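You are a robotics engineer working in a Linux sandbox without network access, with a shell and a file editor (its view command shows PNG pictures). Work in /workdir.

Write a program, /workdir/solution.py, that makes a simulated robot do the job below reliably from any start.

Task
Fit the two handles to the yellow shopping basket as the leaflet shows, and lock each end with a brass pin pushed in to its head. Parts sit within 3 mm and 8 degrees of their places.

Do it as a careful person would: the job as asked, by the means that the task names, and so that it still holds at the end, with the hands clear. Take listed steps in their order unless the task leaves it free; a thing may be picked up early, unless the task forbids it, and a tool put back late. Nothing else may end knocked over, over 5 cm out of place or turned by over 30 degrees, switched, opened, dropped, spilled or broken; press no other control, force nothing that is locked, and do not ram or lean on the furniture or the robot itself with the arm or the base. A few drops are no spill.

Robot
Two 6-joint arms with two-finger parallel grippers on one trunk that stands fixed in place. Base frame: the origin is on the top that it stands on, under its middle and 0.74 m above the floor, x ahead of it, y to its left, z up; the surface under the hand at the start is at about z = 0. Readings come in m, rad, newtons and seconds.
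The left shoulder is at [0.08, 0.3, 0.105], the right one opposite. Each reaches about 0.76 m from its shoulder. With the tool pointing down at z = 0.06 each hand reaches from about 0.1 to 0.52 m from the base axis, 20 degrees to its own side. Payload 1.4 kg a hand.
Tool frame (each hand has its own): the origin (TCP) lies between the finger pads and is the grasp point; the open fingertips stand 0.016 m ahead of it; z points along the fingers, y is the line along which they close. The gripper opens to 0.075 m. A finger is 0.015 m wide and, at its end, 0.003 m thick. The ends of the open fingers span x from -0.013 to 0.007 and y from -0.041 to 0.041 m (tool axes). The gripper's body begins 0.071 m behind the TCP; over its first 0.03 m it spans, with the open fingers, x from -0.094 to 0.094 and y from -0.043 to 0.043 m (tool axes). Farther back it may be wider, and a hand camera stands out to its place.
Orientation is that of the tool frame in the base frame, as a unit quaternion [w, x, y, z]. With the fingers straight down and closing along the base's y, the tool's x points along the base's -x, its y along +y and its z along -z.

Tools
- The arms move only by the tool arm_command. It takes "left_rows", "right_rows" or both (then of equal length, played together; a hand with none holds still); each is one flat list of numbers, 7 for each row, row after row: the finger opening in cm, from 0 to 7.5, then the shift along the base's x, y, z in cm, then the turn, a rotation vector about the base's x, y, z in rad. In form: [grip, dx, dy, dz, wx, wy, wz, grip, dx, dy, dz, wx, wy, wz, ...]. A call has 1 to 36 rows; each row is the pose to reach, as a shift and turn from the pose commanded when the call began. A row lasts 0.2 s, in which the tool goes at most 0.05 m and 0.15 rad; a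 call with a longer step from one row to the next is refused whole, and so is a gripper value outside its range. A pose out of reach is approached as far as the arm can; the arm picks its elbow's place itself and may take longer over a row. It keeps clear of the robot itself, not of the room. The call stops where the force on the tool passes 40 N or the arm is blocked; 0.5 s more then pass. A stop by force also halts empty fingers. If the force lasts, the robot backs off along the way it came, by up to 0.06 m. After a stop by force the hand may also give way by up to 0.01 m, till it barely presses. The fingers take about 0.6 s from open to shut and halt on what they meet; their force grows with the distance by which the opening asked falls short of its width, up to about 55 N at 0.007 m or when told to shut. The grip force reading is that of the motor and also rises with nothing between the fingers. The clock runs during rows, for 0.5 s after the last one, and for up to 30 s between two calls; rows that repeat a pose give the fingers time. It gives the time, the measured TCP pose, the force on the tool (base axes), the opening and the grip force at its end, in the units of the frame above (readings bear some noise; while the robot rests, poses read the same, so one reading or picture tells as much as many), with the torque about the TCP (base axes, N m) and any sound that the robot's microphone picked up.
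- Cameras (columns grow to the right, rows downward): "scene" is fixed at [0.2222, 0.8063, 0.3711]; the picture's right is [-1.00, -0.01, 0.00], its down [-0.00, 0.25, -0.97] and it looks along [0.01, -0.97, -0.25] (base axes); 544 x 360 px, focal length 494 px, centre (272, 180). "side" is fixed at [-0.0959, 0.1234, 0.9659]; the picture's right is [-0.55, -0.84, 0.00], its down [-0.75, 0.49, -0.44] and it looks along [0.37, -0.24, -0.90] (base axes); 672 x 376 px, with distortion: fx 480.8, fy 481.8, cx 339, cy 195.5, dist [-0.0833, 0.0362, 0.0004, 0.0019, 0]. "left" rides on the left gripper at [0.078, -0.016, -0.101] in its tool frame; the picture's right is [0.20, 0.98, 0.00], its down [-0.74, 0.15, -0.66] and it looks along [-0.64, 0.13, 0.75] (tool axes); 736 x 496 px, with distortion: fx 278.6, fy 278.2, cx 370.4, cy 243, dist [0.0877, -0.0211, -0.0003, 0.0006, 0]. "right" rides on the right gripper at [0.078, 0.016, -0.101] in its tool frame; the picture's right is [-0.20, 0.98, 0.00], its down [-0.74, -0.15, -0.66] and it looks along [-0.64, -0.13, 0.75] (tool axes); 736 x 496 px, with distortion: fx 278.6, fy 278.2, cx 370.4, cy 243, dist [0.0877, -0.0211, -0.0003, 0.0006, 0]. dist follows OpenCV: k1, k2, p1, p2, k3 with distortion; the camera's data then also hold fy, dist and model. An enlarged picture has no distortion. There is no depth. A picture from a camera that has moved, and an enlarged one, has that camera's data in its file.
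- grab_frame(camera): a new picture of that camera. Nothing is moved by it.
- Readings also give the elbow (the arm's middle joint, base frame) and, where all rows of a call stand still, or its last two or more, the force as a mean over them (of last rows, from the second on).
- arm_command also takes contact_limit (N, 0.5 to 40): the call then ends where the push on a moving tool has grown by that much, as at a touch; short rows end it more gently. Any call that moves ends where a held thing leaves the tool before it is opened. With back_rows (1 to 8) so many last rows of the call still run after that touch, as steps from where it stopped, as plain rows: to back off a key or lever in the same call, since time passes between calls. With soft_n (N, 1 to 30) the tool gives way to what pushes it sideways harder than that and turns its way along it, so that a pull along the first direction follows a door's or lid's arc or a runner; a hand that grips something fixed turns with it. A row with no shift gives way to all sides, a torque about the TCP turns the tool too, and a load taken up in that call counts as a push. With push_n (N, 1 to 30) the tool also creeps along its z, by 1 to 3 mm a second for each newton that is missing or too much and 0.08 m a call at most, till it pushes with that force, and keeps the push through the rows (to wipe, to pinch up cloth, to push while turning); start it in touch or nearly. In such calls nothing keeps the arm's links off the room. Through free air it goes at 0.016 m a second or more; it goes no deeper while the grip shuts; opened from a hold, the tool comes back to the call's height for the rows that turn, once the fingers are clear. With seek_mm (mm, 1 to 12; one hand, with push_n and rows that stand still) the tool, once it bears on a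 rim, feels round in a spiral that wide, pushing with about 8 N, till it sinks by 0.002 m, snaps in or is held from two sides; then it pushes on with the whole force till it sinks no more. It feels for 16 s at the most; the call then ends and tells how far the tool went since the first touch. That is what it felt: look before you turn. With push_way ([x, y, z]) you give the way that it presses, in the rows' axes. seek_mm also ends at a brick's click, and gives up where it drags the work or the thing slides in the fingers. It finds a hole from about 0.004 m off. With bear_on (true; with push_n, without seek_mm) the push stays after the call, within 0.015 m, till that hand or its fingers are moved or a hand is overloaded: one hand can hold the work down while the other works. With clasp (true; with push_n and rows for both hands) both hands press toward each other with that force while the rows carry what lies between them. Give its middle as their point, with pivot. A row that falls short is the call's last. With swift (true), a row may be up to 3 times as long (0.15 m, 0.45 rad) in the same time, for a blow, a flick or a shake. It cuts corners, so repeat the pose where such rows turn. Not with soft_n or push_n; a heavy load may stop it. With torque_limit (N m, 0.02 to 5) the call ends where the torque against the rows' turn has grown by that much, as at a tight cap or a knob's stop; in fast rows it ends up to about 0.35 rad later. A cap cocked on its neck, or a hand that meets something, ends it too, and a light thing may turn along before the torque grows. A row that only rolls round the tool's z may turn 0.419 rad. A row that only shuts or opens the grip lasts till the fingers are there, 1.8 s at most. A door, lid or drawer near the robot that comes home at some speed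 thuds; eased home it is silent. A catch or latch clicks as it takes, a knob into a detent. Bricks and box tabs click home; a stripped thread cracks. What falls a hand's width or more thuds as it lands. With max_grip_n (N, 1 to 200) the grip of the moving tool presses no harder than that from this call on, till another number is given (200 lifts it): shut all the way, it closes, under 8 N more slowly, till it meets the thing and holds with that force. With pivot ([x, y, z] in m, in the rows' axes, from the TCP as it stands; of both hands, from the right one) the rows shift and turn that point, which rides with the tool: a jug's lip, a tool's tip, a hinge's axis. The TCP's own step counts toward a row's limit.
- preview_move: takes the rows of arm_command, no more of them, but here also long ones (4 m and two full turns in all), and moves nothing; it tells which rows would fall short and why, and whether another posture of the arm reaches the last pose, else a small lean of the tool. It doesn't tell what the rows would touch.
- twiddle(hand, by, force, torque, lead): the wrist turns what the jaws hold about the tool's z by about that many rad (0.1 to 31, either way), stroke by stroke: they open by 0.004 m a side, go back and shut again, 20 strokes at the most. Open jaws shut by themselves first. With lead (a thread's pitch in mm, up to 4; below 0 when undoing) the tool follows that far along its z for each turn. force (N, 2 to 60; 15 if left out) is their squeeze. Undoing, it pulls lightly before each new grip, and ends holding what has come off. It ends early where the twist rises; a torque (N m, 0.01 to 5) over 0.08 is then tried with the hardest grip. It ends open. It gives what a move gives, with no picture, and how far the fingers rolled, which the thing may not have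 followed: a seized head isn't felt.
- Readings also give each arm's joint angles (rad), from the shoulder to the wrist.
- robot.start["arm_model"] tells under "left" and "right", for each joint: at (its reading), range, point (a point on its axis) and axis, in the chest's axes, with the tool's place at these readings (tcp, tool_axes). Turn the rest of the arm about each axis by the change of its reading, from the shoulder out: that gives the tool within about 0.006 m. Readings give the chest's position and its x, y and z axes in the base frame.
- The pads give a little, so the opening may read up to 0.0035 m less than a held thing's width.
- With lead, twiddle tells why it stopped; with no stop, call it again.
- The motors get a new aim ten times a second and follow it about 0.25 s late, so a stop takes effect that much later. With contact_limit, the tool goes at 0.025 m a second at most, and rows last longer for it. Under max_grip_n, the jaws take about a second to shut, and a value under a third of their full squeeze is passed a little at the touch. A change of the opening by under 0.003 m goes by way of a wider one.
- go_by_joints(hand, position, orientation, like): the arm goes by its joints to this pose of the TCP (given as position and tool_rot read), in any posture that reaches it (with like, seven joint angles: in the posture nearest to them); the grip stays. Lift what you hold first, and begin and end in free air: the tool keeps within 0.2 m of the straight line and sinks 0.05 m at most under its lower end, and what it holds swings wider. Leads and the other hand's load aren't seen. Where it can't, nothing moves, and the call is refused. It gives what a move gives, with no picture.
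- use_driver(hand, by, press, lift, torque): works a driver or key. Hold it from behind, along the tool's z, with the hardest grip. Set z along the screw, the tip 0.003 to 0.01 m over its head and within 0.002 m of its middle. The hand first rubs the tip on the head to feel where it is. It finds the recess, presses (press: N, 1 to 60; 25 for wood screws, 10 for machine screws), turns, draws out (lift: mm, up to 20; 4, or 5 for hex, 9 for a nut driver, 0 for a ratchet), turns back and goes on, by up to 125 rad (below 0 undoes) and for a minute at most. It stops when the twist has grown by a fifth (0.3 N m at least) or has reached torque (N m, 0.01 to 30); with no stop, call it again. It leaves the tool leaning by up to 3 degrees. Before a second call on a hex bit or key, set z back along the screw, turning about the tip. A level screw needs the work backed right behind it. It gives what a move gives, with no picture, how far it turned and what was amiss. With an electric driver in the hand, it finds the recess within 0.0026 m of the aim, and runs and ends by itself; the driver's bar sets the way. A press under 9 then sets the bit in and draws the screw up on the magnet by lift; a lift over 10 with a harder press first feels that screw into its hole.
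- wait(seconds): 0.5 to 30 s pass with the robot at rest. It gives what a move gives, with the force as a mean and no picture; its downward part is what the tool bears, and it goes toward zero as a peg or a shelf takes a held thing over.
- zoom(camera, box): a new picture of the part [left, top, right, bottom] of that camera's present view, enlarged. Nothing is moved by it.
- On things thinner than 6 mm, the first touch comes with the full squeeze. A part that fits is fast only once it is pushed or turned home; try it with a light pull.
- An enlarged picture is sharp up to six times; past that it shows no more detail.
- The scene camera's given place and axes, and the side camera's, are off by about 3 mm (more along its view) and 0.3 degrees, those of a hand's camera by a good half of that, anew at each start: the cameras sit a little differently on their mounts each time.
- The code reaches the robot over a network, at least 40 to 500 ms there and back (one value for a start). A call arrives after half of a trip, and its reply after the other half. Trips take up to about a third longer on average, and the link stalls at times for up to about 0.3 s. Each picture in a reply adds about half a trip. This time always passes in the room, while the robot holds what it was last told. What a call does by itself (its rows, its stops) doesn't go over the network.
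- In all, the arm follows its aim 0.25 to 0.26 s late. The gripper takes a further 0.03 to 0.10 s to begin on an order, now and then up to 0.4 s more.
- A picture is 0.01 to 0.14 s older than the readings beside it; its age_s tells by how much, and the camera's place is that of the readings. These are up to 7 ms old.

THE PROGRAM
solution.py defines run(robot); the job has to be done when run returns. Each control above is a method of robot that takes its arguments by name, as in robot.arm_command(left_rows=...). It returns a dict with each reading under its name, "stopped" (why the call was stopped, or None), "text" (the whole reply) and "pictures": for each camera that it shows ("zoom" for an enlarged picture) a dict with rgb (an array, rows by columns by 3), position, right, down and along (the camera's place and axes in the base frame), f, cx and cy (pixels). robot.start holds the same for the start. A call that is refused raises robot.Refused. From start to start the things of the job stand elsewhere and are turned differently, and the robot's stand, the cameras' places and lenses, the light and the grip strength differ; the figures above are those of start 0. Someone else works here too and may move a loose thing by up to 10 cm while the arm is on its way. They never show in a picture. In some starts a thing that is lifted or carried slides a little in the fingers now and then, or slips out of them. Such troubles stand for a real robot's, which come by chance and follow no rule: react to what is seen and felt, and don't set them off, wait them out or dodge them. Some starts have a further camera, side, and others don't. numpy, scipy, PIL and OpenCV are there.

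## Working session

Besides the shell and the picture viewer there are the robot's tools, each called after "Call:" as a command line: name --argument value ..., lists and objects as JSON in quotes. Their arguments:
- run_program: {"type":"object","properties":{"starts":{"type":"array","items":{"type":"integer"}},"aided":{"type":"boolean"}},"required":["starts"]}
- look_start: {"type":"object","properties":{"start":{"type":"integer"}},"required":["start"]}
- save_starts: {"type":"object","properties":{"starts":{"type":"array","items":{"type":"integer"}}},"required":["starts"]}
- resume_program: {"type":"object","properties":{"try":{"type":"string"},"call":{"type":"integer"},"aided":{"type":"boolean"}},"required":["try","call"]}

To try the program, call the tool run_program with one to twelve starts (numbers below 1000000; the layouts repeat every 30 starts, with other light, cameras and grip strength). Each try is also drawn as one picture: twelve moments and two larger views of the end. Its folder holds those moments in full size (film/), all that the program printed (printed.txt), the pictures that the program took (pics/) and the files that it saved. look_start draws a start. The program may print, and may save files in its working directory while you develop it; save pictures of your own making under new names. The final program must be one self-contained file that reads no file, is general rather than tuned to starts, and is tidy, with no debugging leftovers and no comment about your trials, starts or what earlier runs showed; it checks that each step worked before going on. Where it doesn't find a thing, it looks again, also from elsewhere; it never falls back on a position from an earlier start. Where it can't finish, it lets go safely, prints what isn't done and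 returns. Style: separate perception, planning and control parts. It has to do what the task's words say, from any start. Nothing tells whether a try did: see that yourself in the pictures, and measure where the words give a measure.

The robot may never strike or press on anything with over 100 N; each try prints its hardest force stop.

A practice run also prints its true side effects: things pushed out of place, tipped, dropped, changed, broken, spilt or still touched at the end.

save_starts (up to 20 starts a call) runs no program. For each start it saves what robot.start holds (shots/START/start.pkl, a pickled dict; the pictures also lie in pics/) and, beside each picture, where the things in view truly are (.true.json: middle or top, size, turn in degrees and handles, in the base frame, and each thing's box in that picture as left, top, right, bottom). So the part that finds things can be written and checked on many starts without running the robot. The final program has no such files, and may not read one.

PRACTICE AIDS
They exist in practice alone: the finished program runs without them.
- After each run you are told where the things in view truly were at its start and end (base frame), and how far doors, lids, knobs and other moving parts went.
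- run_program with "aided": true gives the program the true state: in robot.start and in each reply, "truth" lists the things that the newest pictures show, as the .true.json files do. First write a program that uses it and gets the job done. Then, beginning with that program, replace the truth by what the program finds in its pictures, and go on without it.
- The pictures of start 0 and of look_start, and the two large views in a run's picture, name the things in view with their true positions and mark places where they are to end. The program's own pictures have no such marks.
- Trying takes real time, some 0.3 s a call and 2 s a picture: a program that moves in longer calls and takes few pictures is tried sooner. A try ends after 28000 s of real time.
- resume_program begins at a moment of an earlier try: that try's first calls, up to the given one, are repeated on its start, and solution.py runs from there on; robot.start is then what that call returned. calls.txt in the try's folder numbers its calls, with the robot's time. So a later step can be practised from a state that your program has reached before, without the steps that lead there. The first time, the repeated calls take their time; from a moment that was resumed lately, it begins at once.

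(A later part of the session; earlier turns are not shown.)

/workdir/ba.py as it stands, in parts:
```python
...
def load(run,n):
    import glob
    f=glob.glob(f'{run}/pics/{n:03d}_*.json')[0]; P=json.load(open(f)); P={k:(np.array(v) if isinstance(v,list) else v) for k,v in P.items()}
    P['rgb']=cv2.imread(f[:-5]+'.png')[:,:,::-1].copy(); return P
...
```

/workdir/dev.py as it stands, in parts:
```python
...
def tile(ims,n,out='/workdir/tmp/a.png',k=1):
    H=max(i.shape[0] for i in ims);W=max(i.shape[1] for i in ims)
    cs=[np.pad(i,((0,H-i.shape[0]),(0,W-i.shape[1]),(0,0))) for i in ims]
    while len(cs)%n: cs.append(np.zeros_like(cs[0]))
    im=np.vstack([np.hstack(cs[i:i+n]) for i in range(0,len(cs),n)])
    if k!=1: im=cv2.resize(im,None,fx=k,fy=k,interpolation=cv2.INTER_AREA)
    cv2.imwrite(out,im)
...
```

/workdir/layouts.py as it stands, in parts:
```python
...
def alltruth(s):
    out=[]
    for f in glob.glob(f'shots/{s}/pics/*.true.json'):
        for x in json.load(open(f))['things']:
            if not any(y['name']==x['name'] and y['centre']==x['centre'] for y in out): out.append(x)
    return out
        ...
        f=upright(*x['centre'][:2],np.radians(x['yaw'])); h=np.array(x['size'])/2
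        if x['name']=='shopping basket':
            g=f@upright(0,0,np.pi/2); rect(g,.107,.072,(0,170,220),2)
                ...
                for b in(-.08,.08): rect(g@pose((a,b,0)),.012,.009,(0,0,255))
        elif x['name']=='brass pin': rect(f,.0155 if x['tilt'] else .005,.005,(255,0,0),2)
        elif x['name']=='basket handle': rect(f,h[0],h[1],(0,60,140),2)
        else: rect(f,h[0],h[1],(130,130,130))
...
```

View /workdir/tmp/a.png

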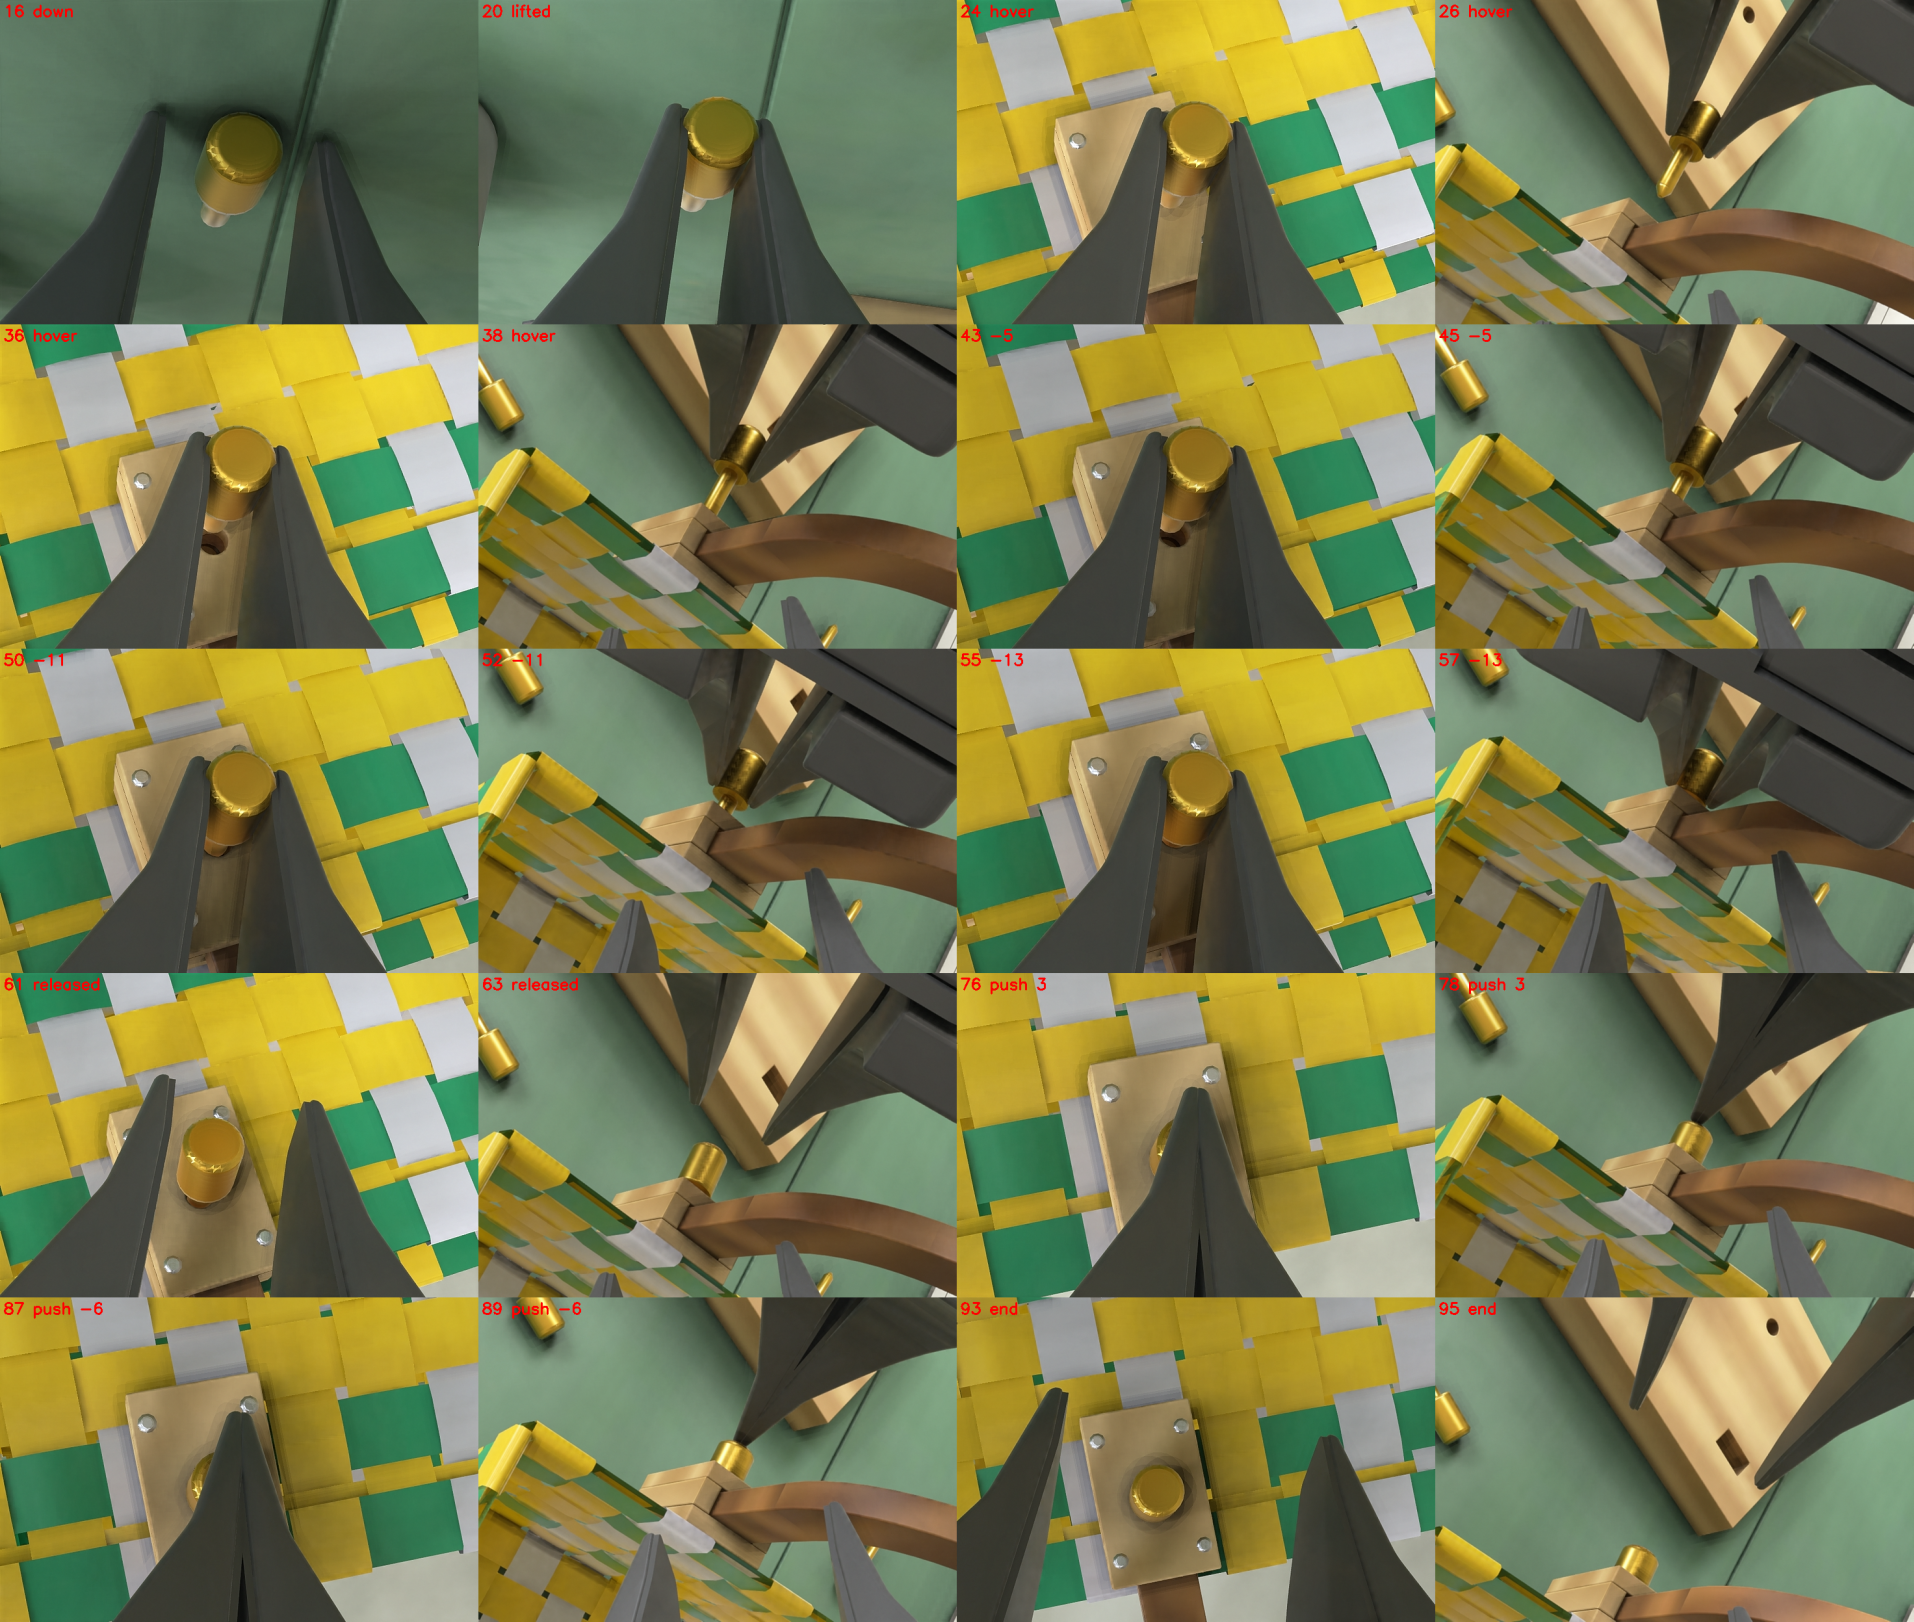

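```bash
cd /workdir; cat > t.py <<'E'
from layouts import *
for s in range(30):
    t=alltruth(s); P=[x for x in t if x['name']=='brass pin']
    odd=[x for x in P if x['centre'][2]>.007 or abs(x['tilt']-90)>3]
    print(s,len(P),odd, [(x['centre'][:2],x['yaw']) for x in t if x['name']=='leaflet'], sorted({x['name'] for x in t}-{'brass pin','leaflet','shopping basket','basket handle','handle holder','wing nut','strap guide','roller','brass spacer'}))
ims=[]
for f in glob.glob('shots/12/pics/*.true.json'):
    for x in json.load(open(f))['things']:
        if x['name']=='brass pin' and x['centre'][2]>.007:
            im=cv2.imread(f.replace('.true.json','.png')); l,t,r,b=map(int,x['box']); m=45
            ims.append(cv2.resize(im[max(t-m,0):b+m,max(l-m,0):r+m],None,fx=5,fy=5,interpolation=cv2.INTER_CUBIC))
tile(ims,3)
E
python3 t.py
```

```text
0 4 [] [] ['cover plate']
1 4 [] [([0.607, 0.173], -91.0)] []
2 4 [] [([0.574, 0.107], -91.0)] []
3 3 [] [([0.566, 0.03], -104.0)] []
4 4 [] [([0.517, 0.057], -91.0)] []
5 4 [] [([0.586, 0.006], -88.0)] []
6 4 [] [([0.573, 0.094], -97.0)] ['cover plate', 'plate rest']
7 4 [] [] []
8 3 [] [([0.558, 0.173], -95.0)] []
9 3 [] [] ['cover plate']
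10 3 [] [] ['cover plate']
11 4 [] [([0.534, -0.12], -95.0)] []
12 4 [{'name': 'brass pin', 'centre': [0.374, 0.142, 0.022], 'size': [0.011, 0.011, 0.031], 'yaw': 174.0, 'tilt': 4, 'foot_top_z': [0.006, 0.038], 'box': [230, 225, 235, 231]}] [([0.562, 0.02], -94.0)] ['cover plate', 'plate rest']
13 4 [] [] []
14 4 [] [] []
15 4 [] [] ['cover plate', 'plate rest']
16 4 [] [([0.5, -0.117], -90.0)] ['cover plate', 'plate rest']
17 4 [] [([0.512, -0.152], -91.0)] []
18 4 [] [([0.541, 0.028], -94.0)] ['cover plate']
19 4 [] [] []
20 4 [] [([0.552, 0.138], -79.0)] []
21 4 [] [([0.553, -0.114], -102.0)] []
22 4 [] [] []
23 2 [] [([0.516, -0.038], -93.0)] ['cover plate']
24 4 [] [] []
25 4 [] [([0.556, -0.139], -97.0)] []
26 4 [] [] []
27 4 [] [([0.509, 0.032], -85.0)] []
28 4 [] [] ['cover plate', 'plate rest', 'straightener base']
29 4 [] [([0.561, 0.09], -94.0)] ['cover plate']Traceback (most recent call last):
  File "/workdir/t.py", line 10, in <module>
    im=cv2.imread(f.replace('.true.json','.png')); l,t,r,b=map(int,x['box']); m=45
                                                                   ~^^^^^^^
KeyError: 'box'
```

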